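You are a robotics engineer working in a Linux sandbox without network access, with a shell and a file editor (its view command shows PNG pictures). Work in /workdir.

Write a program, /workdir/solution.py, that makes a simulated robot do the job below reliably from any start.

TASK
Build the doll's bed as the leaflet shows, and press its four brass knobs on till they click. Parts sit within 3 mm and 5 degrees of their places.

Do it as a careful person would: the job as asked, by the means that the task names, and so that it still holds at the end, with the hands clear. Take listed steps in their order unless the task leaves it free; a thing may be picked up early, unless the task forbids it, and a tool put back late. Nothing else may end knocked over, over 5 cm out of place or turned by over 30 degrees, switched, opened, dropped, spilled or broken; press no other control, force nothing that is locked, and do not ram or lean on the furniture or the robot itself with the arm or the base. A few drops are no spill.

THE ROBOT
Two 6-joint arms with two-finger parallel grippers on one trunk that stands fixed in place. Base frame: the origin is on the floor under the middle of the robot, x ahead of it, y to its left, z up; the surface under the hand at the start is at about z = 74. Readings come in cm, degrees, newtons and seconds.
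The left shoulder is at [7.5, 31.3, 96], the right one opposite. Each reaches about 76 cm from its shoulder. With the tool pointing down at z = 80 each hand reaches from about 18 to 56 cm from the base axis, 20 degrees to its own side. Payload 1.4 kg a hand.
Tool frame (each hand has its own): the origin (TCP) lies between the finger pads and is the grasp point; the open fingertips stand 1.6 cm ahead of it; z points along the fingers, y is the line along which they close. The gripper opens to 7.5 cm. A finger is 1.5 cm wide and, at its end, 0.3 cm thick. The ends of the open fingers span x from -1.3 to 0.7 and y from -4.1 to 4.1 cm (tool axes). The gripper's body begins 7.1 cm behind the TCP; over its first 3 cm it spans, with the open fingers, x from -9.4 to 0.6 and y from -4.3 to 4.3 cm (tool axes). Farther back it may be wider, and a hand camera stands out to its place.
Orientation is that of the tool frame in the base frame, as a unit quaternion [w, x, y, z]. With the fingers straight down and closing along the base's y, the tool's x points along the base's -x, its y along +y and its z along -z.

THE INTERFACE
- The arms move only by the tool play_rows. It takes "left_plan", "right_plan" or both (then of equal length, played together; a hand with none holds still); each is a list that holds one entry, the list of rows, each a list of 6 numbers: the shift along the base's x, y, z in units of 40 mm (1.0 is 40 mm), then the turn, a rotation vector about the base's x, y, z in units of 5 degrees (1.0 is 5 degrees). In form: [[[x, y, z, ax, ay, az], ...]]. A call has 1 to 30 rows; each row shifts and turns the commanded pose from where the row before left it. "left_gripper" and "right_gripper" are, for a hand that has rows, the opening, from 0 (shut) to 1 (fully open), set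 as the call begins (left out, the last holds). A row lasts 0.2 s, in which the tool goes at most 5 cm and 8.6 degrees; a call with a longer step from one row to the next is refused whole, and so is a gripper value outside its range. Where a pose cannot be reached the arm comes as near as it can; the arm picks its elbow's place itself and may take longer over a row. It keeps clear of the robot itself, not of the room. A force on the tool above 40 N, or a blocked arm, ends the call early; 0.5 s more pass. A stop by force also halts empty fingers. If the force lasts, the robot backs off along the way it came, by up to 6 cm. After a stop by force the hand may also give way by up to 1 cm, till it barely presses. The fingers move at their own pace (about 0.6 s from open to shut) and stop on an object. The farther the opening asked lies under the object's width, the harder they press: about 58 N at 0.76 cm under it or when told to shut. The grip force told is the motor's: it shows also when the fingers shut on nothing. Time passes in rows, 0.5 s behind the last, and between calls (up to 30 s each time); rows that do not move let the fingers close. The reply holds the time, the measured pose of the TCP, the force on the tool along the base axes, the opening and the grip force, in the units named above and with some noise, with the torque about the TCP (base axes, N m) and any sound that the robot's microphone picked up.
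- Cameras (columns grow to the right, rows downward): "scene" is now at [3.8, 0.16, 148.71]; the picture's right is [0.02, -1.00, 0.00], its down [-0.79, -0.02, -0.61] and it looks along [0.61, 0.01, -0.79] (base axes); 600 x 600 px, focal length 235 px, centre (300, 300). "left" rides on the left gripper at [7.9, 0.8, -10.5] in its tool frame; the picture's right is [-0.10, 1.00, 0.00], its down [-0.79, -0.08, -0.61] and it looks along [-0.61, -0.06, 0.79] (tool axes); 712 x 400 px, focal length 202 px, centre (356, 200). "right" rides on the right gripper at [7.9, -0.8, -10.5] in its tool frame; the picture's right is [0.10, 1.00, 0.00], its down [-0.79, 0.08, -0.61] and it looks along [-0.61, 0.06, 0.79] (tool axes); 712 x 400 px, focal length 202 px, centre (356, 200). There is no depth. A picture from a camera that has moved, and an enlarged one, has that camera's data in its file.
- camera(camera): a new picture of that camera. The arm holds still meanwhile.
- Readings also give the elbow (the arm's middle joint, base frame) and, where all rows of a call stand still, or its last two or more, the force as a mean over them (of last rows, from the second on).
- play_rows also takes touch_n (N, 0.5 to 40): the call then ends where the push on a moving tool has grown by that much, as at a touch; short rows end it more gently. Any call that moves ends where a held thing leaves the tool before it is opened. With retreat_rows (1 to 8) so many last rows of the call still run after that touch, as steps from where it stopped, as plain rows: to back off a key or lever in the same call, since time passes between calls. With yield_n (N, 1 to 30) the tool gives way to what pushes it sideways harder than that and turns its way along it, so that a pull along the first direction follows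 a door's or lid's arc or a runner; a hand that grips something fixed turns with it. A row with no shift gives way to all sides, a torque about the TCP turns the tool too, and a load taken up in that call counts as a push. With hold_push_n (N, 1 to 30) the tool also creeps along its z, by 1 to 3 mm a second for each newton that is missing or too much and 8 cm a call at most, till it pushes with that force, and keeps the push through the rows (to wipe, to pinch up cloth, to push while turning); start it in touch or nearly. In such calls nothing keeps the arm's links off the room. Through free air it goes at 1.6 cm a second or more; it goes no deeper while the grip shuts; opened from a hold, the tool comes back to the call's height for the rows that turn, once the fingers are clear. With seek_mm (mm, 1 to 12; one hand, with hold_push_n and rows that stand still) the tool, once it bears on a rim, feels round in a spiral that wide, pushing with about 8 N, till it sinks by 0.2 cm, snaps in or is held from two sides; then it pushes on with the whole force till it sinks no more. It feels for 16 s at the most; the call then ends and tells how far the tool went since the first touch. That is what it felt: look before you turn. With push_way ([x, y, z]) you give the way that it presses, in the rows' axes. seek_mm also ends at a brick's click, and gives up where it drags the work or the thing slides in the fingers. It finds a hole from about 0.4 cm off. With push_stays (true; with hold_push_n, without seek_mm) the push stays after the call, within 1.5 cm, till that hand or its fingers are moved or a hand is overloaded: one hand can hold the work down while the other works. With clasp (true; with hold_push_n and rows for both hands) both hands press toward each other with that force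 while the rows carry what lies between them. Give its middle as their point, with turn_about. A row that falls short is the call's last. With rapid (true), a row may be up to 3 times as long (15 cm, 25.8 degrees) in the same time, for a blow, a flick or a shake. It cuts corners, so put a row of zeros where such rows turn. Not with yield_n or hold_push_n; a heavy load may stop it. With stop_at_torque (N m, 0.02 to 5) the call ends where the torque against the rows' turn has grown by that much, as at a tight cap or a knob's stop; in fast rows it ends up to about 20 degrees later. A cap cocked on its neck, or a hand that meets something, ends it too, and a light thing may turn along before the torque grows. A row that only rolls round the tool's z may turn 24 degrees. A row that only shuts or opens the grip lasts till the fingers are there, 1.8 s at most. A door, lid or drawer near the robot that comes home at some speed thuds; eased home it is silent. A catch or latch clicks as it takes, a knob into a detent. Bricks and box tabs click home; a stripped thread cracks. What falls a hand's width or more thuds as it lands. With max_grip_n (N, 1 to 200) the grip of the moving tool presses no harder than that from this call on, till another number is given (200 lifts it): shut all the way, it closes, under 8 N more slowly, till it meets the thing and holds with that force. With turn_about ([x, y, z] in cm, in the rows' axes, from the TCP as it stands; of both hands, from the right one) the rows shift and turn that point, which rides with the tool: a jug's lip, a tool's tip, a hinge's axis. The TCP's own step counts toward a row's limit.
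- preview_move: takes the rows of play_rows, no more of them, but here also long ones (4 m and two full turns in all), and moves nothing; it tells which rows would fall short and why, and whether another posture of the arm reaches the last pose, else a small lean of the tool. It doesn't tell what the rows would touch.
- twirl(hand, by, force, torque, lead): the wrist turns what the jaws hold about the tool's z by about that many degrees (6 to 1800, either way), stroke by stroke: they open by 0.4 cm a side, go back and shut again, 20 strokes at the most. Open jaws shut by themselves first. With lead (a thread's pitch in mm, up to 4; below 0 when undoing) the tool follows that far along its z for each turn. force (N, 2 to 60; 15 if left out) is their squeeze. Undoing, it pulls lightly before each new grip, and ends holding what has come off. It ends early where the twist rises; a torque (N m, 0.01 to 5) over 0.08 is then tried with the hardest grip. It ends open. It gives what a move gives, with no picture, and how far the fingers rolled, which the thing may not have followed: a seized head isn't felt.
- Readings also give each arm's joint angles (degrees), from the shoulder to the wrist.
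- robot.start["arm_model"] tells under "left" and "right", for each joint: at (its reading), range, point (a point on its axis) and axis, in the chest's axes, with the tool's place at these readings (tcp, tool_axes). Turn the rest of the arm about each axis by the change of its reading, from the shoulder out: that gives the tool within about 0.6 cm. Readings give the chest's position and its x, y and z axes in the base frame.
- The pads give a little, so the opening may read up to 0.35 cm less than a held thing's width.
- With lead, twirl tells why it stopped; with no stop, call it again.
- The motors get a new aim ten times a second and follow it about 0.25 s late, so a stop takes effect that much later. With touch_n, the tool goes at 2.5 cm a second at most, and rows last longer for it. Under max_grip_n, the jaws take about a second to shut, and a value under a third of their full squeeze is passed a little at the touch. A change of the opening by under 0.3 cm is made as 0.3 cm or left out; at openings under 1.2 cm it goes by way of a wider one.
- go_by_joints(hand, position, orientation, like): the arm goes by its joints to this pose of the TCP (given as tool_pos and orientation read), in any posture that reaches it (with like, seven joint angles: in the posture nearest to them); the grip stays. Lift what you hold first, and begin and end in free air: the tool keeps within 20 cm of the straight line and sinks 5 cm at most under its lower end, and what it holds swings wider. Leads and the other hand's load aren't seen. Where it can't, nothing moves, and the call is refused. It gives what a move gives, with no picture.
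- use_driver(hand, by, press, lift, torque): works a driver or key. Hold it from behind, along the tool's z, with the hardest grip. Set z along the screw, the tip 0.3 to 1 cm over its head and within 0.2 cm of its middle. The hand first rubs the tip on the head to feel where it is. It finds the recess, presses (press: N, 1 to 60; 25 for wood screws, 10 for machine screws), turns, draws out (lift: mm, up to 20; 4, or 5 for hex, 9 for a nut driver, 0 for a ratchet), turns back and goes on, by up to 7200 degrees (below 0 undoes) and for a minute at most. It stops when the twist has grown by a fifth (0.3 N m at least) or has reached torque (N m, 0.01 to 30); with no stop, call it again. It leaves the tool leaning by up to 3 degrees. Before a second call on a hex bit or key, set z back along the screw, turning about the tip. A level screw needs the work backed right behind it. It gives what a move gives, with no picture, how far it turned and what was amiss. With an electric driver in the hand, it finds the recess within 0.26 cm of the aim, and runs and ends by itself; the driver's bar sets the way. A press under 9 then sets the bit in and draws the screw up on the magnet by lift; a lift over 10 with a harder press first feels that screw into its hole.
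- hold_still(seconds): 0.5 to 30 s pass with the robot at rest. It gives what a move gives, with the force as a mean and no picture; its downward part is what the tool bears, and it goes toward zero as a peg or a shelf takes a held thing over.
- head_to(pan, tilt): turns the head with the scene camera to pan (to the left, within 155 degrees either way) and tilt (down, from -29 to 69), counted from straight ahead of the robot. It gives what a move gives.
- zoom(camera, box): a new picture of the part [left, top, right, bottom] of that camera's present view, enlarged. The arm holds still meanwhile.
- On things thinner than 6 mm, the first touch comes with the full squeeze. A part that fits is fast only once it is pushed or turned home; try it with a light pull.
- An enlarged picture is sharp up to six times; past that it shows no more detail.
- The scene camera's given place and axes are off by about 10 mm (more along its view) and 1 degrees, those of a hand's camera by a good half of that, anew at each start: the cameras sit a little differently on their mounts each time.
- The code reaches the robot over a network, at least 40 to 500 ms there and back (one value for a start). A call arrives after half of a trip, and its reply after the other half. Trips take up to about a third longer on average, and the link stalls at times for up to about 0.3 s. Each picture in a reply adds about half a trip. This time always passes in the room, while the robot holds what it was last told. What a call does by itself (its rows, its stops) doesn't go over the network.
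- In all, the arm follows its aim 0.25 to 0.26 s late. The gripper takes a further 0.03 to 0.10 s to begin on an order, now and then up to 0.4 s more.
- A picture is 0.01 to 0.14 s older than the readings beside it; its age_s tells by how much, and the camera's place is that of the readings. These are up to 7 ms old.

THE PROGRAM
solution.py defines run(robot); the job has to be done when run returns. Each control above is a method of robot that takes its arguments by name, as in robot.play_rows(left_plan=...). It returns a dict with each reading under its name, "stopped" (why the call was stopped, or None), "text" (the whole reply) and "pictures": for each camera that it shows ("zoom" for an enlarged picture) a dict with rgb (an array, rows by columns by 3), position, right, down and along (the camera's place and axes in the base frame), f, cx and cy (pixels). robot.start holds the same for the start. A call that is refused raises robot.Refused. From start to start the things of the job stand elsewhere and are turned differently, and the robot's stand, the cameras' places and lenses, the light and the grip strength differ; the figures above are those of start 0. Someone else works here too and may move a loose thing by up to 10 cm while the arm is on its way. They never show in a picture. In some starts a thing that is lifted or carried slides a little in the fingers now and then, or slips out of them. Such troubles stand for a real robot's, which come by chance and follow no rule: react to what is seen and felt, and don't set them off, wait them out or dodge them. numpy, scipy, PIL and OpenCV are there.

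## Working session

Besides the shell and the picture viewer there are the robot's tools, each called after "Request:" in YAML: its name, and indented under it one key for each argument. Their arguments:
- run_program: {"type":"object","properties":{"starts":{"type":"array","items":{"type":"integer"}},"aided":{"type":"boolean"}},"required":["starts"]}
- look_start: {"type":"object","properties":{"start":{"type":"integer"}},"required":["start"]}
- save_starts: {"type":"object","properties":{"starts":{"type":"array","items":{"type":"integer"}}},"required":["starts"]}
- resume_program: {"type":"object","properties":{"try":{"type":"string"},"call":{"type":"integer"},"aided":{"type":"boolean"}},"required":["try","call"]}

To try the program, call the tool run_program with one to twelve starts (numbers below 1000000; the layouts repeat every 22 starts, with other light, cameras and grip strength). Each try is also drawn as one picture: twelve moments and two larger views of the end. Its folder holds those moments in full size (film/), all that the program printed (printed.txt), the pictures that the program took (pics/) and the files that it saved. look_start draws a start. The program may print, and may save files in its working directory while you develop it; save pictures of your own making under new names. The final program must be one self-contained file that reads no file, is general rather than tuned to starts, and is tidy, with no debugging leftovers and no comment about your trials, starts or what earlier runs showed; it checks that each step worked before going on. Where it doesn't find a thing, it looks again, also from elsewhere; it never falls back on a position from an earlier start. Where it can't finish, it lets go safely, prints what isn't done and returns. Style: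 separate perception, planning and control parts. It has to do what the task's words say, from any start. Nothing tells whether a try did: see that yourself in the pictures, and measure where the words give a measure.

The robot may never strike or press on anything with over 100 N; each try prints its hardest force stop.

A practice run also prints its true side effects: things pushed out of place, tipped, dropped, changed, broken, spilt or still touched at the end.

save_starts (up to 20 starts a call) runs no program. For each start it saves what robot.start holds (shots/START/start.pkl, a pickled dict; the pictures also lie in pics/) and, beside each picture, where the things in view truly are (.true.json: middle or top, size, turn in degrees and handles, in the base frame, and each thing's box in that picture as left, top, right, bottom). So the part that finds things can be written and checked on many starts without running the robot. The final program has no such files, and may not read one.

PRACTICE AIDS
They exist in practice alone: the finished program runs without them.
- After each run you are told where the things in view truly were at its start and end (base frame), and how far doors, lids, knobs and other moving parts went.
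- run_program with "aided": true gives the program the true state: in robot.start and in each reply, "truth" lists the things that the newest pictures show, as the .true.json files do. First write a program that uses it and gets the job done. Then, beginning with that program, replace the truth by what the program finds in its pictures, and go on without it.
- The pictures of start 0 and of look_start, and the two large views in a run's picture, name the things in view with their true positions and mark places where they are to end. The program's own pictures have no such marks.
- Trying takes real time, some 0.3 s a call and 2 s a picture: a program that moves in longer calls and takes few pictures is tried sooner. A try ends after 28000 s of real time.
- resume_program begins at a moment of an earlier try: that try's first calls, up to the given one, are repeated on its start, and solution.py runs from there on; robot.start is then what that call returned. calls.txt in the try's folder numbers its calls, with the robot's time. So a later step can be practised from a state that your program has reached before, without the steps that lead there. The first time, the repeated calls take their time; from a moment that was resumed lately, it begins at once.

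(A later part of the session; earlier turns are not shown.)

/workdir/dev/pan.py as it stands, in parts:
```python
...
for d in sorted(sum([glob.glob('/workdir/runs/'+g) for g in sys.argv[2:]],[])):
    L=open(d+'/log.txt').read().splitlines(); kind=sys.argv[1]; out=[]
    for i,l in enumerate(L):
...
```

```bash
cd /workdir && for d in runs/04[2-9]_* runs/03[5-9]_*; do [ -f $d/log.txt ] && grep -H "SETBACK" $d/log.txt | head -8 | sed -E 's/ +/ /g; s/runs\///; s/\/log.txt//' ; done | cut -c1-120 | grep -E "^04[569]" | awk '{k=$1; $1=""; a[k]=a[k] ";" $0} END{for(k in a) print k a[k]}' | sort | sed 's/SETBACK //g' | cut -c1-420
```

```text
045_start134:; 281 452.2 a pose is out of reach; 632 969.9 the tall panel left the fingers
045_start135:; 374 560.8 the fingers didn't get the slat; 421 624.9 the slat isn't where it was
045_start138:1006; 1371.7 no knob was within reach
045_start138:1026; 1407.1 no knob was within reach
045_start138:; 469 633.5 something keeps the fingers from the slat; 903 1191.1 no knob was within reach; 923 1227.0 no knob was within reach; 944 1263.4 no knob was within reach; 964 1298.7 no knob was within reach; 985 1335.3 no knob was within reach
045_start139:; 835 1424.2 no knob was within reach; 844 1438.4 no knob was within reach; 853 1452.9 no knob was within reach; 862 1467.2 no knob was within reach; 872 1482.5 no knob was within reach; 881 1496.7 no knob was within reach; 890 1511.3 no knob was within reach; 899 1525.3 no knob was within reach
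045_start140:; 931 1281.9 no knob was within reach
045_start141:; 258 377.1 the rail left the fingers
045_start142:1006; 1435.9 no way is clear; 1435.9 no way is clear; 1435.9 no way is clear; 1435.9 no way is clear; 1435.9 no way is clear; 1435.9 no way is clear
045_start142:; 986 1403.9 no knob was within reach; 997 1423.5 no knob was within reach
046_start144:; 451 665.9 the fingers didn't get the slat
046_start145:1083; 1200.2 the tall panel doesn't go back in its holder
046_start145:1181; 1294.9 the tall panel doesn't go back in its holder
046_start145:1594; 1844.1 no knob was within reach
046_start145:; 807 939.1 the tall panel doesn't go in; 845 980.8 the tall panel doesn't go back in its holder; 954 1077.0 the tall panel doesn't go back in its holder
046_start148:1012; 1429.7 no knob was within reach
046_start148:; 70 155.2 the rail is held too far from where it should be
046_start150:; 229 451.6 the rail is held too far from where it should be
046_start152:1015; 1175.0 the tall panel doesn't go back in its holder
046_start152:1120; 1284.0 the tall panel doesn't go back in its holder
046_start152:1255; 1421.7 the tall panel doesn't go back in its holder
046_start152:1370; 1539.2 the tall panel doesn't go back in its holder
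046_start152:1496; 1673.1 the tall panel doesn't go back in its holder
046_start152:; 667 834.3 the tall panel doesn't go in; 786 949.8 the tall panel doesn't go back in its holder; 890 1050.7 the tall panel doesn't go back in its holder
046_start153:; 221 411.4 the rail is held too far from where it should be
046_start160:; 502 799.9 the slat isn't where it was; 509 813.4 no slat was within reach; 516 824.3 no slat was within reach; 523 835.3 no slat was within reach; 530 846.2 no slat was within reach; 537 857.1 no slat was within reach; 544 868.0 no slat was within reach; 551 878.9 no slat was within reach
046_start161:; 77 171.7 something keeps the fingers from the knob
049_start154:; 146 256.2 the rail left the fingers; 505 761.3 the slat isn't where it was
049_start156:; 31 72.0 the knob isn't where it was
049_start158:; 33 72.1 the knob isn't where it was; 170 270.5 the rail left the fingers; 757 1066.7 no knob was within reach; 774 1095.7 no knob was within reach; 791 1124.0 no knob was within reach; 807 1151.9 no knob was within reach; 823 1179.8 no knob was within reach; 840 1209.0 no knob was within reach
049_start162:; 172 339.2 something keeps the fingers from the knob; 192 373.7 something keeps the fingers from the knob; 352 589.1 the rail left the fingers; 927 1447.9 no knob was within reach
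049_start163:; 273 417.9 the slat is held too far from where it should be; 883 1215.2 something keeps the fingers from the knob
049_start165:; 20 44.5 the knob isn't where it was; 88 196.6 the tall end left the fingers; 542 807.4 the tall panel left the fingers; 653 925.9 the tall panel doesn't go in
049_start167:; 379 631.5 the slat isn't where it was
```

```bash
cd /workdir && cat src/e_world.py
```

```text
# ======================================================================================
# Perception: the model of the world, kept up to date by looks
# ======================================================================================

class ArmModel:
    """Where one arm, its fingers and its camera truly stand."""

    def __init__(self, drive, picture):
        self.drive, self.side, self.linkage = drive, drive.side, drive.linkage
        self.calibration = Calibration(self.linkage)
        self.tool = Frame(self.linkage.pose(drive.q))
        self.camera = Frame(self.tool.pose.inv @ camera_pose(picture), self.tool)
        self.fingers = {s: Frame(Pose(), self.tool, solid) for s, solid in FINGER_SOLIDS.items()}
        self.links = {k: Frame(Pose(), None, solid) for k, solid in LINK_SCREENS.items()}
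        self.bodies = [*self.fingers.values(), *self.links.values(),
                       *(Frame(Pose(), self.fingers[s], solid) for s, solid in FINGER_FEET.items()),
                       Frame(Pose(), self.tool, PALM), Frame(Pose(), self.tool, CAMERA_MOUNT)]
        self.update()

    def update(self):
        self.q, self.opening = self.drive.q, self.drive.reading("width")
        places, axes = self.calibration.chain(self.q)
        self.tool.local = Pose(places[-1], axes[-1])
        for k, link in self.links.items():
            link.local = Pose(places[k], axes[k])
        for side, finger in self.fingers.items():
            finger.local = Pose((0, side * self.opening / 2, 0))

    def fit_camera(self, pictures):
        """Finds how the camera sits on the hand from the open fingers in its pictures."""
        views = [View(picture, self.camera) for picture in pictures]
        fit = Fit(views, self.fingers.values(), {self.camera: freedom(0.6, 0.4)}, spacing=5)
        fit.search()
        fit.refine((5, 3, 2))


class World:
    """The board, the parts, the arms and the cameras. Places count from the board as first seen."""

    BOARD_LEVEL = 74.9
    WORK_AREA = box(-25, 23, -56, 62, -1, 5)
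    BED_ROOM = box(-10, 10, -16, 16, 0, 14)
    POOR, FAIR = 0.35, 0.68

    def __init__(self, link, drives):
        self.link = link
        self.start_pictures = link.readings["pictures"]
        self.arms = [ArmModel(drive, self.start_pictures[drive.side]) for drive in drives]
        self.scene = Frame(camera_pose(self.start_pictures["scene"]))
        cameras = {"scene": self.scene, **{arm.side: arm.camera for arm in self.arms}}
        self.wide = {name: View(self.start_pictures[name], camera) for name, camera in cameras.items()}
        self.board = Frame(Pose(), None, SOLIDS["board"])
        self.bed = Frame(Pose())
        self.parts, self.holder, self.felt = [], None, {}

    def update(self):
        for arm in self.arms:
            arm.update()

    @property
    def things(self):
        return self.parts + [self.holder] * (self.holder is not None)

    @property
    def screens(self):
        return [body for arm in self.arms for body in arm.bodies]

    def loose(self, kind=None):
        return [part for part in self.parts if part.slot is None and kind in (None, part.kind)]

    def missing(self, kind):
        return COUNTS[kind] - sum(part.kind == kind for part in self.parts)

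    def off_felt(self, part):
        return bool(part.corners()[:, 2].min() < self.BOARD_LEVEL - 0.5)

    def held(self, body):
        return any(body.rides_on(arm.tool) for arm in self.arms)

    def forget(self, part):
        self.parts.remove(part)
        if part.slot:
            part.slot.part = None

    # ---- pictures ---------------------------------------------------------------------

    def _window(self, name, points, most):
        """The part of a camera's picture that holds these points; None where it is most of it."""
        wide = self.wide[name]
        points = points[wide.shows(points, -60)]
        if not len(points):
            return None
        pixels = np.clip(wide.project(points)[0], 0, wide.size)
        half = max(np.max(np.ptp(pixels, axis=0) / wide.size), 1 / most) * wide.size / 2
        middle = np.clip((pixels.min(0) + pixels.max(0)) / 2, half, wide.size - half)
        return np.r_[middle - half, middle + half] if half[0] < 0.4 * wide.size[0] else None

    def scene_view(self, points):
        return View(self.link.picture("scene", self._window("scene", points, 6)), self.scene)

    def hand_view(self, arm, points=np.zeros((0, 3))):
        self.update()
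        return View(self.link.picture(arm.side, self._window(arm.side, points, 3.5)), arm.camera)

    def overview(self, wide):
        """The whole work area, put together from enlargements of the scene camera."""
        strips = [self.board.pose(box(-25, 23, y, y + 43, -1, 5)) for y in (-57, -19, 19)]
        return mosaic([wide] + [self.link.picture("scene", self._window("scene", strip, 6)) for strip in strips],
                      self.scene)

    # ---- finding ----------------------------------------------------------------------

    def first_survey(self):
        """Finds the board, fits the scene camera to it, and finds the parts."""
        wide = self.link.picture("scene")
        green = green_view(wide, self.scene)
        self.board.local = guess_board(green, self.BOARD_LEVEL)
        free = {self.board: on_table(1.5, 1.5), self.scene: freedom((0, 0, 1.2), 1.0)}
        fit = Fit([green], [Frame(Pose(), self.board, SOLIDS["felt"])], free)
        fit.search()
        fit.refine((4, 3))
        view = self.overview(wide)
        if Fit([view], [self.board], free).refine((8, 5, 3)).quality() < 0.5:
            return False
        self.find_missing(view)
        for end in self.loose("tall end"):
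            end.local = nearest_twin(end.kind, end.pose, self.board.pose)
        free = {thing: thing.doubt for thing in self.things}
        Fit([view], self.things + [self.board], {**free, self.scene: freedom(0.3, 0.2)}, self.screens).refine()
        return True

    def survey(self):
        """Checks everything in an overview, and looks for the parts that aren't where they were."""
        view = self.overview(self.link.picture("scene"))
        self._follow_board(view)
        for end in [part for part in self.parts if part.slot and part.family == "end"]:
            self._follow_end(end, view)
        for part in self._strays(self.fit([view], {self.bed: on_table(0.1, 0.3)}), 10):
            self.forget(part)
        self.find_missing(view, every_way=True)

    def _follow_board(self, view):
        """If the board has slid, so has what lies on it."""
        self.update()
        before = self.board.pose
        fit = Fit([view], [self.board], {self.board: on_table(0.5, 0.7)}, self.things + self.screens)
        fit.search()
        if fit.refine().quality() < 0.5 or max(before.gap_to(self.board.pose)) < 0.2:
            fit.undo()
        for frame in self.things + [self.bed]:
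            if frame.parent is None and floor_at(self.board, *frame.pose.p[:2]) == self.BOARD_LEVEL:
                frame.local = self.board.pose @ before.inv @ frame.local

    def _follow_end(self, end, view):
        """Looks for an end of the bed ever farther from where it stood; if it is gone, forgets it."""
        bodies, screens = [part for part in self.parts if part.rides_on(end)], self.things + self.screens
        as_known = Fit([view], bodies, {end: end.doubt}, screens).refine()
        as_known.undo()
        if as_known.seen(end) < 40 or as_known.quality(end) > 0.7:
            return
        for shift, turn in ((0.4, 1.5), (1.5, 5), (4, 12)):
            fit = Fit([view], bodies, {end: on_table(shift, turn)}, screens)
            fit.search()
            if fit.refine().quality(end) > 0.7:
                return
            fit.undo()
        if as_known.quality(end) < 0.3:
            self.forget(end)

    def _strays(self, fit, points):
        """The loose parts that should show in a fit's views but don't."""
        return [part for part in self.loose()
                if part.parent is None and fit.seen(part) >= points and fit.quality(part) < self.POOR]

    def _finder(self, view):
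        if view.camera not in self.felt:
            self.felt[view.camera] = felt_colour(view, self.board)
        return Finder(view, self.board, self.things + self.screens, self.felt[view.camera])

    def find_missing(self, view, every_way=False):
        """Looks through one view for the parts whose places aren't known."""
        self.update()
        finder = self._finder(view)
        if not any(map(self.missing, COUNTS)) and self.holder:
            return
        low, high = self.WORK_AREA[0], self.WORK_AREA[-1]
        places = self.board.pose(np.mgrid[low[0]:high[0]:0.55, low[1]:high[1]:0.55, 0:1].reshape(3, -1).T)
        places = places[view.shows(places, -20)][:, :2]
        for usual in (True, False) if every_way else (True,):
            for kind in filter(self.missing, COUNTS):
                rolls = ROLLS[family(kind)][:1] if usual else ROLLS[family(kind)][1:2]
                if usual or kind != "knob":
                    self.parts += finder.find(kind, self.missing(kind), places, rolls)
        panels = [part.pose for part in self.loose() if part.family == "panel" and part.pose.tilt < 20]
        if self.holder is None and len(panels) == 2:
            middle = (panels[0].p + panels[1].p) / 2
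            self.holder = Part("holder", flat_pose(*middle[:2], self.board.pose.p[2], panels[0].yaw))

    # ---- tracking ---------------------------------------------------------------------

    def _overlay(self, views, things, free, arms, suspects, leeway=1):
        """Searches for each hand, then for each suspect, and refines all together."""
        free = {**free, **{arm.tool: arm.calibration.doubt(arm.q) * leeway for arm in arms}}
        fit = Fit(views, things + [self.board], free, self.things + self.screens)
        for arm in arms:
            fit.search_for(arm.tool, [body for body in fit.bodies if not self.held(body)],
                           [view for view in views if view.camera is arm.camera])
        starts = [fit.x.copy()]
        for frame in suspects:
            fit.search_for(frame, [thing for thing in things if thing.rides_on(frame)])
            starts.append(fit.x.copy())
        return fit.refine_best(starts, (7, 4, 3))

    def fit(self, views, suspects=None):
        """Fits the model to new views, and teaches the arms' calibrations by it.

        `suspects` are frames that may be off by more than usual. The bed keeps its shape
        unless it is one of them, and a loose thing keeps its place unless it fits well.
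        """
        self.update()
        suspects = suspects or {}
        for part in self.parts:
            if part.slot and part.family != "end" and not self.held(part):
                part.place(nearest_twin(part.kind, part.slot.pose, part.pose), part.parent)
        arms = [arm for arm in self.arms if any(view.camera is arm.camera for view in views)]
        things = [thing for thing in self.things if thing in suspects or not self.held(thing) and any(
            view.shows(thing.pose(thing.solid.balls[:, :3])).any() for view in views)]
        free = {thing: thing.doubt for thing in things if thing.slot is None or self.bed in suspects}
        free.update({self.bed: on_table(0.1, 0.3), self.scene: freedom(0.06, 0.04), **suspects})
        plates = {part: part.local for part in suspects if self.held(part) and part.family == "panel"}
        for plate in plates:
            plate.local = flat_on_pads(plate.local)
        scene, fit = self.scene.local, self._overlay(views, things, free, arms, suspects)
        if arms and fit.quality() < self.FAIR:
            found = fit.x
            fit.undo()
            wider = self._overlay(views, things, free, arms, suspects, leeway=3)
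            if wider.quality() > max(fit.quality() + 0.08, 0.55):
                fit = wider
            else:
                fit.set(found)
        for plate, known in plates.items():
            fit.try_tilts(plate, known)
        if fit.quality() < self.POOR:
            fit.undo()
        else:
            for arm in arms:
                arm.calibration.learn(arm.q, arm.tool.pose, fit.spread(arm.tool))
        for thing in things:
            if thing.slot is None and thing not in suspects and fit.quality(thing) < self.FAIR:
                thing.local = fit.start[thing]
        self.scene.local = scene
        self.update()
        return fit

    def look(self, arm, suspects=None):
        """Fits the model to a hand's picture, and has a survey settle what doesn't fit."""
        view = self.hand_view(arm)
        if self._strays(self.fit([view], suspects), 30):
            self.survey()
        return view

    def study(self, arm, focus, suspects=None):
        """Looks closely at points of the bed: from the hand, the head, and the other hand if it keeps watch."""
        views = [self.hand_view(arm), self.scene_view(np.vstack([focus, self.bed.pose(self.BED_ROOM)]))]
        for other in self.arms:
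            about = (focus[:, None] + box(-1, 1, -1, 1, -1, 1) * (2 if other is arm else 5)).reshape(-1, 3)
            if (self._window(arm.side, about, 3.5) is not None if other is arm
                    else self.wide[other.side].shows(focus, 20).all()):
                views.append(self.hand_view(other, about))
        return self.fit(views, {self.bed: on_table(0.2, 0.6), **(suspects or {})})

    def inspect(self, part, arm):
        """Looks from a hand how a loose part lies; returns whether it is still there."""
        about = part.corners(2.5)
        self.parts.remove(part)
        views = [self.hand_view(arm)]
        self.fit(views)
        views += [self.hand_view(arm, about)] if part.kind == "knob" else []
        finder = self._finder(views[-1])
        as_known, afresh = finder.weigh(part.kind, part.pose), finder.identify(part.kind, part.pose)
        merit, pose = afresh if afresh[0] > as_known[0] + 0.04 * (part.kind != "knob") else as_known
        if merit < 0.5:
            self.find_missing(views[0])
            return False
        part.local, tilting = pose, on_edge(part.kind, pose, self.board)
        views += [self.scene_view(about)] if tilting else []
        Fit(views, [part], {part: looseness(part.kind, pose, tilting)}, self.things + self.screens, 5).refine((7, 4, 3))
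        part.set_loose(grounded(part.pose, self.board, arm.camera) if tilting and part.kind == "knob" else part.pose)
        self.parts.append(part)
        return True

    def slippage(self, part, fit):
        """Where a held bar fits badly, looks for it all along its length; returns how far off it was."""
        if fit.quality(part) > 0.77:
            return 0.0
        views, found, rivals = fit.views + [self.scene_view(part.corners(6))], part.local, []
        for along in np.arange(-7, 8) * 0.12 * part.solid.high[0]:
            part.local = found @ Pose(EX * along)
            rival = Fit(views, [part], {part: part.doubt * (2 if along else 0.2)}, self.things + self.screens)
            rival.search(tries=900)
            rivals.append((rival.refine().quality() + 0.06 * (along == 0) - 0.004 * abs(along), part.local))
        part.local = max(rivals, key=first)[1]
        return found.gap_to(part.local)[0]

    def find_in_hand(self, part, arm):
        """Looks how a part that has shifted in the fingers is held now."""
        views, before, rivals = [self.hand_view(arm), self.scene_view(part.corners(6))], part.local, []
        for leeway in (2, 4, 8):
            part.local = before
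            rival = Fit(views, [part], {part: freedom(0.3, 3) * leeway}, self.things + self.screens)
            rival.search(tries=3000)
            rivals.append((rival.refine().quality() - 0.01 * leeway, part.local))
        part.local = max(rivals, key=first)[1]

    def confirm(self, part, slot, arm):
        """Looks whether a part that was let go sits in its slot; if so, it joins the bed."""
        on_end = part.family in ("panel", "knob")
        part.place(part.pose, slot.supports[0].part if on_end else self.bed)
        part.slot = slot.part = None
        tilt = 6 if part.kind == "knob" else np.degrees(0.7 / part.solid.radius)
        leeway = on_table(0.3, 2) if part.family == "end" else freedom((0.15, 0.15, 0.5), (tilt, tilt, tilt / 3))
        dragged = {support.part: on_table(0.15, 1) for support in slot.supports if part.kind == "rail"}
        fit = self.study(arm, part.corners(), {part: leeway, **dragged})
        quality, stances = fit.quality(part), slot.stances(part.pose)
        if len(stances) > 1 or not slot.holds(part.pose) and part.family != "end":
            rivals = []
            for pose in [part.pose] + stances:
                part.place(pose, part.parent)
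                rival = Fit(fit.views, [part], {part: leeway * 0.15}, self.things + self.screens).refine((4, 3))
                rivals.append((rival.quality() + 0.08 * (pose in stances), part.local))
            quality, part.local = max(rivals, key=first)
        if quality < 0.6 or not slot.holds(part.pose):
            part.set_loose(part.pose)
            return False
        part.place(nearest_twin(part.kind, part.pose, slot.pose), part.parent)
        part.slot, slot.part = slot, part
        part.doubt = on_table(0.1, 0.35) if part.family == "end" else freedom(0.06, np.degrees(0.05 / part.solid.radius))
        return True
```

```bash
cd /workdir && cat dev/dry2.py dev/harness.py; sed -n 1,140p src/f_grasps.py
```

```text
import sys; sys.path.insert(0,'/workdir/dev')
import dry as DR
from rp import *
def world(name):
    r=Run(name); steps=[x for x in r.R if 'state' in x]; restore(r.job,steps[0]['state']); W=r.W
    for a in W.arms:
        a.drive=DR.FD(a.side,r.st); a.drive.q=rest_joints(a)
    W.update()
    for k in W.loose('knob'):
        if on_edge('knob',k.pose,W.board): k.local=grounded(k.pose,W.board,W.scene)
    return W
DR.true_world=world
for d in sorted(sum((glob.glob('/workdir/runs/'+p) for p in sys.argv[1:]),[])):
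    DR.dry(os.path.basename(d)); sys.stdout.flush()

class Stop(BaseException): pass
H=dict(n=0,pics=0,depth=0,t0=time.time(),limit=1e9,job=None,fits=0)
def log(*a):
    j=H['job']; t=j.world.link.readings['time'] if j else 0
    H['log'].write(f"{H['n']:4d} {t:6.1f} "+' '*H['depth']+' '.join(f'{x:.2f}' if isinstance(x,float) else str(x) for x in a)+'\n'); H['log'].flush()
def rec(**k): pickle.dump(dict(n=H['n'],**k),H['rec']); H['rec'].flush()
def fp(p): return f'({p.p[0]:.2f},{p.p[1]:.2f},{p.p[2]:.2f} y{p.yaw:.1f} t{p.tilt:.1f})'
def hook(cls,name,before=None,after=None):
    old=getattr(cls,name)
    def new(self,*a,**k):
        c=before(self,*a,**k) if before else None
        H['depth']+=1
        try: r=old(self,*a,**k)
        finally: H['depth']-=1
        if after: after(self,c,r,*a,**k)
        return r
    setattr(cls,name,new)
def install():
    np.set_printoptions(precision=2,suppress=True,linewidth=250)
    H['log']=open('log.txt','w'); H['rec']=open('rec.pkl','wb')
    def call_b(s,name,**k):
        if s.readings['time']>H['limit']: raise Stop()
    def call_a(s,c,r,name,**k):
        H['n']+=1
        odd=[l for l in r['text'].split('\n') if not l.startswith(('time','left_','right_','chest','head pan','left joints','right joints','stops so far')) and l.strip()]
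        if name in('camera','zoom'):
            for p in r['pictures'].values(): p['rgb']=np.ascontiguousarray(p['rgb']); H.setdefault('ids',{})[id(p['rgb'])]=(H['pics'],{q:v for q,v in p.items() if q!='rgb'}); H['pics']+=1
            odd=[l for l in odd if 'ound' in l or 'hear' in l]
        if odd or r['stopped']: log('!!',name,r['stopped'],' | '.join(odd)[:300])
    hook(Link,'call',call_b,call_a)
    def fol_a(s,c,r,path,*a,**k):
        rec(t='move',side=s.side,q0=c[0],lead=c[1],goal=path[-1],prev=path[-3:],rows=len(path),q=s.q,F=s.reading('contact_force'),T=s.reading('wrist_torque'))
        log('mv',s.side[0],len(path),'d',path[-1]-c[0],'e',s.q-path[-1])
    hook(Drive,'follow',lambda s,*a,**k:(s.q,dict(zip((1,-1),s.leads(a[0][-1])))),fol_a)
    hook(Drive,'grip',None,lambda s,c,r,o:log('grip',float(o),'->',s.reading('width')))
    def tag(f):
        W=H['job'].world
        return 'bed' if f is W.bed else W.parts.index(f) if f in W.parts else None
    def vtag(v):
        W=H['job'].world; cams={id(W.scene):'scene',**{id(a.camera):a.side for a in W.arms}}
        return (cams[id(v.camera)],*H['ids'].get(id(v.rgb),(None,None)))
    def fit_b(s,views,suspects=None):
        s.update(); return snap(H['job']),{f:f.pose for f in [*(suspects or {}),*[a.tool for a in s.arms if any(v.camera is a.camera for v in views)]]},{tag(f):b for f,b in (suspects or {}).items()},list(s.parts),time.process_time(),{f:f.local for f in suspects or {}}
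    def fit_a(s,c,r,views,suspects=None):
        rec(t='fit',k=H['fits'],before=c[0],after=snap(H['job']),views=[vtag(v) for v in views],arm=vtag(views[0])[0],suspects=c[2]); 
        o=f"FIT#{H['fits']} v{len(views)} q{r.quality():.2f}"; H['fits']+=1
        for f,p in c[1].items():
            g=c[5][f].gap_to(f.local) if f in c[5] else p.gap_to(f.pose)
            o+=f" | {getattr(f,'kind','bed' if f is s.bed else 'tool')} {g[0]:.2f},{g[1]:.1f}"+(f" q{r.quality(f):.2f}/{r.seen(f)} {fp(f.pose)}" if f.solid else '')
        poor=[f'{p.kind}{fp(p.pose)}q{r.quality(p):.2f}/{r.seen(p)}' for p in s.parts if r.seen(p)>=10 and r.quality(p)<.4]; S=H['job'].planner.slots
        if s.bed in (suspects or {}) and S[0].part: o+=' | T'+fp(S[0].part.pose)+(f' S{S[1].pose.inv(S[1].part.pose.p)[:2]} {wrap(S[1].part.pose.yaw-S[0].part.pose.yaw,180):.1f}' if S[1].part else '')
        log(o,('POOR '+str(poor)) if poor else '',f'{time.process_time()-c[4]:.1f}s')
    hook(World,'forget',lambda s,p:log('FORGET',p.kind,fp(p.pose)))
    hook(World,'survey',lambda s:log('SURVEY'))
    hook(Planner,'lookout',None,lambda s,c,r,*a:log('lookout',r))
    def play_a(s,c,r,aims,opening=None,**k):
        if H.get('pressing') is not None: log('newtons',k.get('hold_push_n',0)); log('bear lead',s.aim-s.q,'dq',s.q-H['pressing'],'F',s.reading('contact_force'),r)
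    hook(Drive,'play',None,play_a)
    def bd_a(s,*a): log('bear lead',s.aim-s.q,'dq',s.q-H['pressing'],'F',s.reading('contact_force')); H.update(pressing=None)
    hook(Drive,'bear_down',lambda s,*a:H.update(pressing=s.q),bd_a)
    hook(World,'fit',fit_b,fit_a)
    def truth(kind=None):
        T=H['job'].world.link.readings.get('truth') or []; T=T['things'] if isinstance(T,dict) else T
        return T
    def near_truth(part):
        if part is None: return ''
        T=[t for t in truth() if part.family in t['name']]
        if not T: return ''
        t=min(T,key=lambda t:norm(np.array(t['centre'])-part.middle)); return f"T{t['centre']} y{t['yaw']} t{t['tilt']} d{np.array(t['centre'])-part.middle}"
    H['near_truth']=near_truth
    def insp_a(s,c,r,part,arm):
        g=c.gap_to(nearest_twin(part.kind,part.pose,c)); log('inspect',r,part.kind,fp(part.pose),f'moved {g[0]:.2f},{g[1]:.0f}',near_truth(part)); rec(t='inspect',after=snap(H['job']),pics=H['pics'])
    hook(World,'inspect',lambda s,part,arm:part.pose,insp_a)
    hook(World,'confirm',None,lambda s,c,r,part,slot,arm:log('CONFIRM',r,slot.name,fp(part.pose),'slot',fp(slot.pose),near_truth(part),*([slot._offsets(part.pose).ravel()]+[near_truth(u.part) for u in slot.supports] if part.kind=='rail' else [])))
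    hook(World,'find_missing',lambda s,*a,**k:list(s.parts),lambda s,c,r,*a,**k:len(c)!=len(s.parts) and log('found',[p.kind+fp(p.pose) for p in s.parts if p not in c]))
    hook(Hand,'steer',lambda s,b,g,k,above=0.,**kw:log('steer',s._miss(b,g,k,above)[1].round(1)),lambda s,c,r,b,g,k,above=0.,**kw:r and log('steered',r,s._miss(b,g,k,above)[1].round(1)))
    def study_a(s,c,r,slot):
        p=s.load; G=[s._gate(slot)]; log('study off',*[((joint_points(p.kind,p.pose)-joint_points(p.kind,g))@g.R).ravel() for g in G],near_truth(p),*[near_truth(u.part) for u in slot.supports])
    hook(Hand,'_study',None,study_a)
    hook(Hand,'_enter',None,lambda s,c,r,*a:log('ENTER',r))
    hook(RailSlot,'shunt',None,lambda s,c,r,p,h:log('SLIDE',tuple(map(int,h)),r,s._offsets(p).ravel()))
    hook(Hand,'shunt',lambda s,c,slot:log('SHUNT',c.arm.side,f'lean {np.degrees(np.arccos(-c.pick.R[2,2])):.0f}'))
    hook(Hand,'_dip',None,lambda s,c,r,b,l:log('dip',float(b.pose.p[2]-l)))
    hook(World,'slippage',None,lambda s,c,r,p,f:r and log('GRIP',p.kind,float(r)))
    hook(Planner,'choose_site',None,lambda s,c,r:log('SITE',fp(s.world.bed.pose)))
    hook(Hand,'_drag',lambda s,d:s.arm.tool.pose,lambda s,c,r,d:log('DRAG',d,s.arm.tool.pose.p-c.p))
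    hook(Drive,'anchor',lambda s,q:s.q,lambda s,c,r,q:log('anchor',s.side[0],s.q-c))
    hook(Hand,'_roomiest',None,lambda s,c,r,*a:log('room',float(r[0]),float(r[1])))
    for n in('fill','shunt','square','press','take_stock'): hook(Job,n,lambda s,*a,n=n:(rec(t='step',state=snap(s)),log('----',n,*[x.name for x in a])))
    def stage_b(s,slot):
        if s.stage>=H.get('stage',99): raise Stop()
    hook(Job,'fill',stage_b)
    hook(Job,'move',lambda s,c,slot:log('MOVE',c.part.kind,fp(c.part.pose),'->',slot.name if c.settled is None else 'park',fp(c.release),c.arm.side,f'cost {c.cost:.1f} rough {c.grasp.rough} lean {np.degrees(np.arccos(-c.pick.R[2,2])):.0f}'))
    hook(Hand,'press',lambda s,c,e:log('PRESS',fp(c.part.pose),c.arm.side,f'lean {np.degrees(np.arccos(-c.pick.R[2,2])):.0f}'),lambda s,c,r,*a:log('PRESSED',s.world.link.clicks))
    hook(Hand,'square',lambda s,c,slot:log('SQUARE',c.part.kind,c.arm.side,float(skew(slot))))
    oi=Setback.__init__
    def init(s,*a): oi(s,*a); log('SETBACK',*a)
    Setback.__init__=init
    import sys
    def pr(*a):
        e=sys.exc_info()[1]
        if e is not None and not isinstance(e,Setback): log('EXC',traceback.format_exc())
    globals()['print']=pr
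def run(robot):
    import builtins
    install(); cfg=CFG; H['limit']=cfg.get('limit',1e9); H['stage']=cfg.get('stage',99); out=''
    try:
        if cfg.get('resume'):
            d,n=cfg['resume']; d='/workdir/runs/'+d; st=pickle.load(open(d+'/start.pkl','rb')); now=dict(robot.start)
            job=Job(FakeRobot(st)); job.world.link.robot=robot; H['job']=job; H['n']=n
            restore(job,[r for r in records(d) if r['t']=='step' and r['n']==n][-1]['state']); job.prepare=lambda:None
        else:
            st=dict(robot.start); job=H['job']=Job(robot)
        pickle.dump(st,open('start.pkl','wb')); log('cwd',os.getcwd())
        out=experiment(job,cfg)
    except Stop: out='stopped'
    except Exception: log(traceback.format_exc()); out=traceback.format_exc()[-200:]
    rec(t='end',state=snap(H['job'])); log('END',out)
    builtins.print(out,f"calls {H['n']} pics {H['pics']} real {time.time()-H['t0']:.0f} cpu {time.process_time():.0f}")
def experiment(job,cfg):
    Job.SETBACKS=cfg.get('setbacks',Job.SETBACKS)
    if any(h.load is not None for h in job.hands.values()): job.take_stock()
    job.build(); job.withdraw(); return f'undone {job.undone()[:2]}'


# ======================================================================================
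# Planning: grasps, and the places of the parts in the bed
# ======================================================================================

class Grasp:
    """The tool's pose in a part's frame, and the part's width between the fingers.

    In a rough grasp the tool comes to another pose, `approach`, and the part turns as it is gripped.
    """

    def __init__(self, local, width, cost, approach=None, span=None):
        self.local, self.width, self.cost, self.rough = local, width, cost, approach is not None
        self.approach, self.span = approach or local, span or width


def leaning(lean, yaw=0):
    """Tool axes that point down; a lean above zero lowers the camera's side."""
    return rot(EZ, yaw) @ rot(EY, 180 - lean)


def pinch(point, R, pad=(-0.3, 0, 0.5)):
    """The tool pose that brings a spot between the pads to a point."""
    return Pose(point - R @ pad, R)


def bar_grasps(section, alongs, leans, foot, reach, yaws=(0,)):
    """Grasps from above on a bar along x; the fingers end `foot` over its underside."""
    y0, y1, z0 = section
    for along, lean, yaw in itertools.product(alongs, leans, yaws):
        tool = pinch(np.array([along, (y0 + y1) / 2, 0]), leaning(lean, yaw), (-0.2, 0, 0.9))
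        z, front, back = FINGER_CUTS[:3, :3].T
        lowest = tool(np.c_[np.r_[front, back], np.zeros(6), np.r_[z, z]])[:, 2].min()
        yield Grasp(tool.shifted(EZ * (z0 + foot - lowest)), y1 - y0, (lean / 45) ** 2 + (along / reach) ** 2)


def knob_grasps(pad, cost):
    """Grasps across a knob's ball from all round, `pad` ahead of the tool's origin."""
    return [Grasp(pinch(np.zeros(3), leaning(lean), (-0.1, 0, pad)), 2.2, cost + 0.3 * (lean / 90) ** 2)
            for lean in range(-180, 180, 15)]


def grasps_of(kind, roll=0, foot=None):
    """The grasps on a part; for slats and rails, those from the side that lies on top."""
    solid, leans = SOLIDS[kind], (-30, -15, 0, 15, 30, 42)
    if kind in BARS:
        lying = Pose(R=rot(EX, roll))
        corners = lying(solid.corners)
        section = corners[:, 1].min(), corners[:, 1].max(), corners[:, 2].min()
        alongs = (0, -2, 2, -3.6, 3.6) if kind == "slat" else (0, -2.4, 2.4, -5, 5, -7.2, 7.2)
        foot = foot or (0.8 if np.ptp(corners[:, 2]) > 1.8 else 0.35)
        upright = bar_grasps(section, alongs, leans, foot, solid.high[0] / 2, (0, 180) if roll % 180 else (0,))
        return [Grasp(lying.inv @ grasp.local, grasp.width, grasp.cost) for grasp in upright]
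    if kind == "knob":
        return knob_grasps(1.0, 0)
    if family(kind) == "panel":
        shoulder, top, _ = PANELS[kind]
        return [Grasp(pinch(np.array([x, 0, shoulder + (top - shoulder) * np.sqrt(1 - (x / ARCH_HALF) ** 2) - 1.0]),
                            leaning(lean)), 0.6, (lean / 60) ** 2 + (x / 6) ** 2)
                for x in (0, -2, 2, -4, 4) for lean in (-45, -30, -15, 0, 15, 30, 42, 52, 62, 72, 82)]
    post = np.array([-8.5, 0, POST_TOP[kind.split()[0]] - 1.4])
    return [*bar_grasps((-0.6, 0.6, BAR_BOTTOM), (0, 2.5), leans, 1.4, 6),
            *(Grasp(pinch(post, leaning(lean, yaw)), 2.2, 1 + (lean / 45) ** 2)
              for yaw in (0, 90, 180, 270) for lean in (-60, -45, -30, -15, 0, 15, 30, 45, 60))]


def rough_grasps(kind, roll):
    """Grasps askew or shallow, for parts that lie too far off or too close to something for a square one."""
    grasps = []
    if kind == "knob":
        grasps += knob_grasps(1.3, 2)
        for twist, half, lean, pad in itertools.product(range(30, 151, 30), (0, 180), (-15, 0, 15, 30), (1.05, 1.3)):
            tool = pinch(KNOB_BULK / 2, leaning(90) @ rot(EZ, twist + half) @ rot(EY, -lean), (-0.1, 0, pad))
            grasps.append(Grasp(tool, 2.8, 3 + (lean / 45) ** 2 + 8 * (pad - 1.05), tool, 3.2))
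    elif kind in BARS:
        grasps += [Grasp(grasp.local, grasp.width, 2 + 3 * grasp.cost)
                   for grasp in grasps_of(kind, roll, BOARD_THICK + 0.25)]
        up = rot(EX, roll)[2]
        for grasp, (twist, slant) in itertools.product(grasps_of(kind, roll), (
                (0, 10), (0, -10), (0, 20), (0, -20), (20, 0), (-20, 0), (35, 0), (-35, 0), (35, 10), (-35, 10),
                (35, -10), (-35, -10))):
            tool = grasp.local.turned(rot(up, twist) @ rot(EX, slant), grasp.local((-0.2, 0, 0.9)))
            span = grasp.width + abs(twist) / 14
            grasps.append(Grasp(grasp.local, grasp.width, grasp.cost + 1 + abs(twist) / 12 + abs(slant) / 6,
                                tool.shifted(up * abs(slant) * span * 0.006), span))
    return grasps


def pressing_grasps():
    """Deep grasps on an upright knob; at a slight lean the push goes through the wrist."""
    return [Grasp(pinch(np.zeros(3), leaning(lean), (-0.3, 0, 0.7)), 2.2, ((lean - 10) / 12) ** 2)
            for lean in (0, 5, 10, 15, 20, 27, 35)]


def shunting_grasps(hitch):
    """Sets of grasps about the top of a rail's tooth, the most useful set first.

    The fingertips stand beside the rail near the hitch to push across, and in the slats' slots to push along.
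    """
    leans, teeth = (-30, -15, 0, 15, 30, 42), np.array([-0.5, 0.5]) * SLAT_PITCH
    for share in (3, 1) if hitch and hitch.axis else ():
        upright = bar_grasps((-0.6, 0.6, SLOT_FLOOR), [share * teeth[hitch.joint]], leans, -0.4, 9, (0, 180))
        yield [Grasp(grasp.local.turned(rot(EX, slant), EZ * SLOT_FLOOR), grasp.width + abs(slant) / 80,
                     grasp.cost + abs(slant) / 12) for grasp in upright for slant in (0, -10, 10, -20, 20)]
    yield list(bar_grasps((-TOOTH / 2, TOOTH / 2, SLOT_FLOOR), teeth, leans[:-1], 0.2, 9, (90, 270)))


def symmetries(kind):
    """Turns under which a part looks the same, each with a cost; the tall end best keeps its facing."""
    return [(Pose(R=rot(EZ, yaw)), 4.0 * (kind == "tall end" and yaw > 0))
            for yaw in range(0, 360, 15 if kind == "knob" else 180)]


def nearest_twin(kind, pose, to):
    """The pose among a part's symmetric ones that is turned least from another."""
    if kind == "knob":
        return Pose(pose.p, swing(to.R[:, 2], pose.R[:, 2]) @ to.R)
    return min((pose @ turn for turn, _ in symmetries(kind)), key=lambda twin: twin.gap_to(to)[1])


def spanning(a, b):
    """The level pose midway between two points, with x from the first to the second."""
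    return flat_pose(*(a + b) / 2, np.degrees(np.arctan2(b[1] - a[1], b[0] - a[0])))


# Heights over its seat at which a part could first touch the bed, and at which it enters its joint.
TOP = {"tall end": 0.0, "short end": 0.0, "rail": 3.0, "slat": 1.2, "knob": PEG_HEIGHT,
       "tall panel": POST_TOP["tall"] - PANEL_Z, "short panel": POST_TOP["short"] - PANEL_Z}
ENTRY = {**TOP, "rail": 2.8, "slat": 0.6}
HOVER = {kind: height + 2.2 for kind, height in TOP.items()}

# How far the corners of a part that counts as seated may be off, along its axes.
SEATED = {"tall end": (1.0, 1.0, 0.3), "short end": (0.8, 0.3, 0.3), "rail": (0.3, 0.35, 0.35),
          "slat": (0.3, 0.3, 0.35), "knob": (0.4, 0.4, 0.55), **dict.fromkeys(PANELS, (0.4, 0.45, 0.4))}


def key_points(*rows):
    """Rows of a point and its tolerances along the same axes; a point off the middle has a twin."""
    rows = np.array([(*point, *tolerance) for point, tolerance in rows], float)
```

```bash
cd /workdir && sed -n 140,299p src/f_grasps.py; cat dev/dry.py
```

```text
    rows = np.array([(*point, *tolerance) for point, tolerance in rows], float)
    return np.vstack([rows, (rows * (-1, -1, 1, 1, 1, 1))[rows[:, :2].any(1)]])


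# What counts in lining up: the points that meet the joint, and one above them for the tilt.
FINGER_KEYS = key_points(((0, 1.5, 0.8), (0.2, 0.16, 0.18)), ((0, 0, -8), (0.6, 0.4, 9)))
JOINT_KEYS = {"tall end": key_points(((RAIL_X, 0, 0), (0.3, 0.08, 0.12)), ((0, 0, 7), (9, 0.2, 9))),
              "short end": key_points(((RAIL_X, 0, 0), (0.07, 0.06, 0.12)), ((0, 0, 7), (9, 0.15, 9))),
              "rail": key_points(((END_SPACING / 2, 0, 0), (0.09, 0.1, 0.17)), ((0, 0, 3), (9, 0.15, 9))),
              "slat": key_points(((5.1, 0, 0), (0.11, 0.1, 0.2)), ((0, 0, 3), (9, 0.17, 9))),
              "knob": key_points(((0, 0, -KNOB_MIDDLE), (0.05, 0.05, 0.17)), ((0, 0, 3), (0.25, 0.25, 9))),
              **{kind: key_points(((7.8, 0, 0), (0.1, 0.04, 0.18)), ((0, 0, 10), (9, 0.3, 9))) for kind in PANELS}}


def joint_points(kind, pose):
    """The points at which a part at this pose meets its joint."""
    keys = JOINT_KEYS[kind]
    return pose(keys[keys[:, 5] < 1, :3])


class Slot:
    """One place in the bed: a point of the part that carries it, or the span between those of two."""

    def __init__(self, name, kind, supports, offset):
        self.name, self.kind, self.supports, self.offset = name, kind, supports, offset
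        self.part = None
        self.top, self.entry, self.hover = TOP[kind], ENTRY[kind], HOVER[kind]

    @property
    def actual(self):
        return self.pose if self.part is None else self.part.pose

    @property
    def bearings(self):
        return [support.actual @ self.offset for support in self.supports] or [self.offset]

    @property
    def pose(self):
        bearings = self.bearings
        return bearings[0] if len(bearings) == 1 else spanning(*(bearing.p for bearing in bearings))

    @property
    def gate(self):
        """The pose on its way down at which the part enters its joint."""
        return self.pose.shifted(EZ * self.entry)

    def gap_to(self, pose):
        return nearest_twin(self.kind, self.pose, pose).gap_to(pose)

    def vacate(self):
        part, self.part = self.part, None
        part.slot = None
        part.set_loose(part.pose)

    def stances(self, pose):
        """The ways in which a part that was let go at about this pose may rest here."""
        return [nearest_twin(self.kind, self.pose, pose)]

    def guides(self, pose):
        """Whether a part at this pose lies in the slot, but has yet to be slid home."""
        return False

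    def holds(self, pose):
        """Whether a part at this pose sits in the slot."""
        seat, corners = nearest_twin(self.kind, self.pose, pose), SOLIDS[self.kind].box()
        return bool(np.all(np.abs((pose(corners) - seat(corners)) @ seat.R) < SEATED[self.kind]))


Hitch = collections.namedtuple("Hitch", "joint axis side")


class RailSlot(Slot):
    """A rail may ride on an end's bar, till it is shunted along or across to where their notches meet."""

    RIDE = NOTCH_FLOOR - RAIL_Z

    def __init__(self, *arguments):
        super().__init__(*arguments)
        self.shunts = collections.Counter()

    @property
    def gate(self):
        """The rail aims at the short end, which is the lighter one to take along to the right spacing."""
        return Pose(self.bearings[0].p, self.pose.R) @ Pose((END_SPACING / 2, 0, self.entry))

    def upright(self, pose):
        """A rail's pose with the seat's facing, and turned about its teeth till it has no roll."""
        pose = nearest_twin(self.kind, pose, self.pose)
        return pose.turned(swing(pose.R[:, 1], unit(cross(EZ, pose.R[:, 0]))), pose(EZ * SLOT_FLOOR))

    def _offsets(self, pose):
        """How far a rail's joints with the short and the tall end are from their seats."""
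        joints = joint_points(self.kind, self.upright(pose))[::-1]
        return (joints - [bearing.p for bearing in self.bearings]) @ self.pose.R

    def stances(self, pose):
        offsets, stances = self._offsets(pose), [Pose()]
        for rides in np.array([(0, 1), (1, 0), (1, 1)]):
            short, tall = np.c_[np.full(2, offsets[:, 0].mean()), rides * offsets[:, 1], rides * self.RIDE]
            stances.append(Pose((short + tall) / 2, swing(EX, unit(tall - short + EX * END_SPACING))))
        return [nearest_twin(self.kind, self.pose @ stance, pose) for stance in stances]

    def guides(self, pose):
        return pose.tilt < 30 and bool(np.all(np.abs(self._offsets(pose) - EZ * self.RIDE / 2) < (2.5, 1.0, 1.2)))

    def hitch(self, pose, axes=(0, 1)):
        """How a rail is most likely off on the first bar that it rides on, or None; bevels guide it across."""
        wedged = abs(pose.R[2, 1]) > 0.12
        for joint, offset in enumerate(self._offsets(pose)):
            if offset[2] > (0.5 if wedged else self.RIDE - 0.35):
                return max((Hitch(joint, axis, side) for axis in axes for side in (-1, 1)),
                           key=lambda way: way.side * offset[way.axis] - 0.08 * way.axis - 0.15 * self.shunts[way])
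        return None

    def shunt(self, pose, hitch):
        """The shift that takes a rail from a hitch to a little past its seat; counts as a try."""
        self.shunts[hitch] += 1
        off = hitch.side * self._offsets(pose)[hitch.joint, hitch.axis]
        return -hitch.side * np.clip(off + 0.3, 0.3, 0.6) * self.pose.R[:, hitch.axis]


def skew(slot):
    """How far the part in a slot stands to one side of it."""
    return slot.pose.inv(slot.part.pose.p)[0]


def level_with_slot(part):
    """Where a part of the bed that was shifted comes down again."""
    return flat_pose(*part.pose.p[:2], part.slot.pose.p[2], part.pose.yaw)


class HolderSlot(Slot):
    """The place in the holder from which a panel was taken."""

    def __init__(self, kind, holder, origin):
        taken = holder.pose.inv @ origin
        seat = Pose((0, np.sign(taken.p[1]) * HOLDER_SLOT_Y, HOLDER_FLOOR))
        super().__init__("holder", kind, [], nearest_twin(kind, seat, taken))
        self.holder = holder
        self.top = self.entry = holder.solid.high[2] - HOLDER_FLOOR
        self.hover = self.top + 2.2

    @property
    def bearings(self):
        return [self.holder.pose @ self.offset]


def bed_slots(site):
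    """The slots in the leaflet's order, for a bed about a site whose y points to the tall end."""
    tall = Slot("tall end", "tall end", [], site @ Pose(EY * END_SPACING / 2))
    short = Slot("short end", "short end", [tall], Pose(-EY * END_SPACING))
    ends = {"tall": tall, "short": short}
    rails = [RailSlot(f"{side} rail", "rail", [short, tall], Pose((x, 0, RAIL_Z)))
             for side, x in (("far", RAIL_X), ("near", -RAIL_X))]
    slats = [Slot(f"slat {k + 3}", "slat", rails[::-1], Pose((k * SLAT_PITCH, 0, SLAT_Z - RAIL_Z)))
             for k in (2, -2, 1, -1, 0)]
    panels = [Slot(f"{name} panel", f"{name} panel", [end], Pose(EZ * PANEL_Z)) for name, end in ends.items()]
    knobs = [Slot(f"{side} knob of the {name} end", "knob", [end], Pose((x, 0, POST_TOP[name] + KNOB_MIDDLE)))
             for side, x in (("far", PEG_X), ("near", -PEG_X)) for name, end in ends.items()]
    return [tall, short] + rails + slats + panels + knobs
import sys; sys.path.insert(0,'/workdir/dev')
from svy import *
class FD:
    def __init__(s,side,st): s.side=side; s.linkage=Linkage(st['arm_model'][side],st['chest position']); s.q=s.linkage.from_reading(st[side+'_joint angles'])
    def reading(s,n): return 7.5
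class FL:
    def __init__(s,st): s.readings=dict(st)
def true_world(s):
    st=pickle.load(open(f'/workdir/shots/{s}/start.pkl','rb')); W=World(FL(st),[FD(h,st) for h in('left','right')])
    for a in W.arms: a.drive.q=rest_joints(a)
    W.update()
    T=truth_list(s,survey(s)) if s in SURV else truth_all(s); rng=np.random.default_rng(s)
    for t in T:
        k=KIND.get(t['name']); c=t['centre']
        if k is None: continue
        if k=='board': W.board.local=flat_pose(c[0],c[1],74.9,0); continue
        yaw=t['yaw']+(0 if k in('rail','slat') else 90)
        if k=='knob': R=rot(EZ,t['yaw'])@rot(EX,162 if t['tilt']>120 else 90)
        else: R=rot(EZ,yaw)@rot(EX,90 if t['tilt']>60 else 0)
        p=Part(k,resting(k,R,c[0],c[1],t['foot_top_z'][0] if k!='knob' else c[2]-(1.1 if t['tilt']<120 else 1.4)))
        if k=='tall end': p.local=flat_pose(*p.pose.p,0)
        if k=='holder': W.holder=p
        else: W.parts.append(p)
    return W
def do(P,c,log,tag,slot=None):
    W=P.world; a=c.arm
    for o in W.arms:
        if o is not a: o.drive.q=rest_joints(o)
    W.update()
    q=a.calibration.solve(c.pick.p+EZ*P.LIFT,c.pick.R); r1=P.route(a,P.vantage(a,c.pick.shifted(EZ*P.LIFT),c.grasp.span+2),c.grasp.span+2); a.drive.q=q; W.update()
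    c.part.place(Pose(c.part.pose.p+EZ*P.LIFT,c.part.pose.R)); c.part.parent=a.tool; c.part.local=c.grasp.local.inv
    t=c.release@c.grasp.local; q=a.calibration.solve(t.p+EZ*(HOVER[c.part.kind] if c.settled is None else P.LIFT),t.R); r2=P.route(a,P.vantage(a,a.calibration.pose(q),c.grasp.width,c.part),c.grasp.width,c.part); a.drive.q=a.calibration.solve(t.p+EZ*P.LIFT,t.R); W.update()
    lo=''
    if slot is not None and c.settled is None and slot.kind!='tall end':
        qa=a.drive.q; a.drive.q=q; W.update(); o=[x for x in W.arms if x is not a][0]; ql=P.lookout(o,slot); lo='!L' if ql is None else '' if P.route(o,ql,7.5) else '!LR'; a.drive.q=qa; W.update()
    c.part.place(c.settled or c.release)
    ln=np.degrees(np.arccos(-t.R[2,2])); lp=np.degrees(np.arccos(-c.pick.R[2,2]))
    log.append(f"{tag}{a.side[0].upper()}{c.cost:.0f}"+'~'*c.grasp.rough+(f'<{lp:.0f}/{ln:.0f}>' if VERB else '')+('' if r1 else '!R1')+('' if r2 else '!R2')+lo)
def desc(L): return str([(p.middle[:2].round().astype(int).tolist(),round(p.pose.yaw),round(p.pose.tilt)) for p in L])
def dry(s):
    W=true_world(s); P=Planner(W); t0=time.time(); P.choose_site(); log=[f'{s} n{len(W.parts)} y{P.slots[0].pose.p[1]-13.5:.0f} {time.time()-t0:.0f}s']; n=[0]
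    J=Job.__new__(Job); J.world,J.planner,J.clearings=W,P,collections.Counter(); J.search=lambda k:None; J.resited=False
    def move(c,sl):
        do(P,c,log,c.part.family[0] if c.settled is None else '_' if sl is cur else 'c'+c.part.family[0],sl); n[0]+=1
        if c.settled is None:
            c.part.local=sl.pose; c.part.slot=sl; sl.part=c.part
            if sl.kind=='knob': pr=P.handle(c.part); log[-1]+=f'/{pr.cost:.0f}' if pr else 'NOPRESS'
            if sl in P.slots[3:4]+P.slots[8:9]+P.slots[10:11]+P.slots[14:]: h=P.handle(P.slots[10].part or P.slots[1].part); log[-1]+='' if h else '[NOSQ]'
            if sl.kind=='rail': h=P.handle(c.part); log[-1]+=f'/{h.cost:.0f}' if h else '[NOSHUNT]'
        return True
    J.move=move
    for ix in range(15):
        for k in range(12):
            cur=P.slots[ix]
            if cur.part or not W.loose(cur.kind): break
            ds=desc(W.loose(cur.kind))
            try: J.fill(cur)
            except Setback: log.append('FAIL '+cur.name+ds); break
        else: log.append('LOOP '+cur.name)
    print(' '.join(log),f'= {n[0]} {time.time()-t0:.0f}s'); return W,P
VERB=0
if __name__=='__main__':
    for s in ([int(a) for a in sys.argv[1:]] or range(20)): dry(s)
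```

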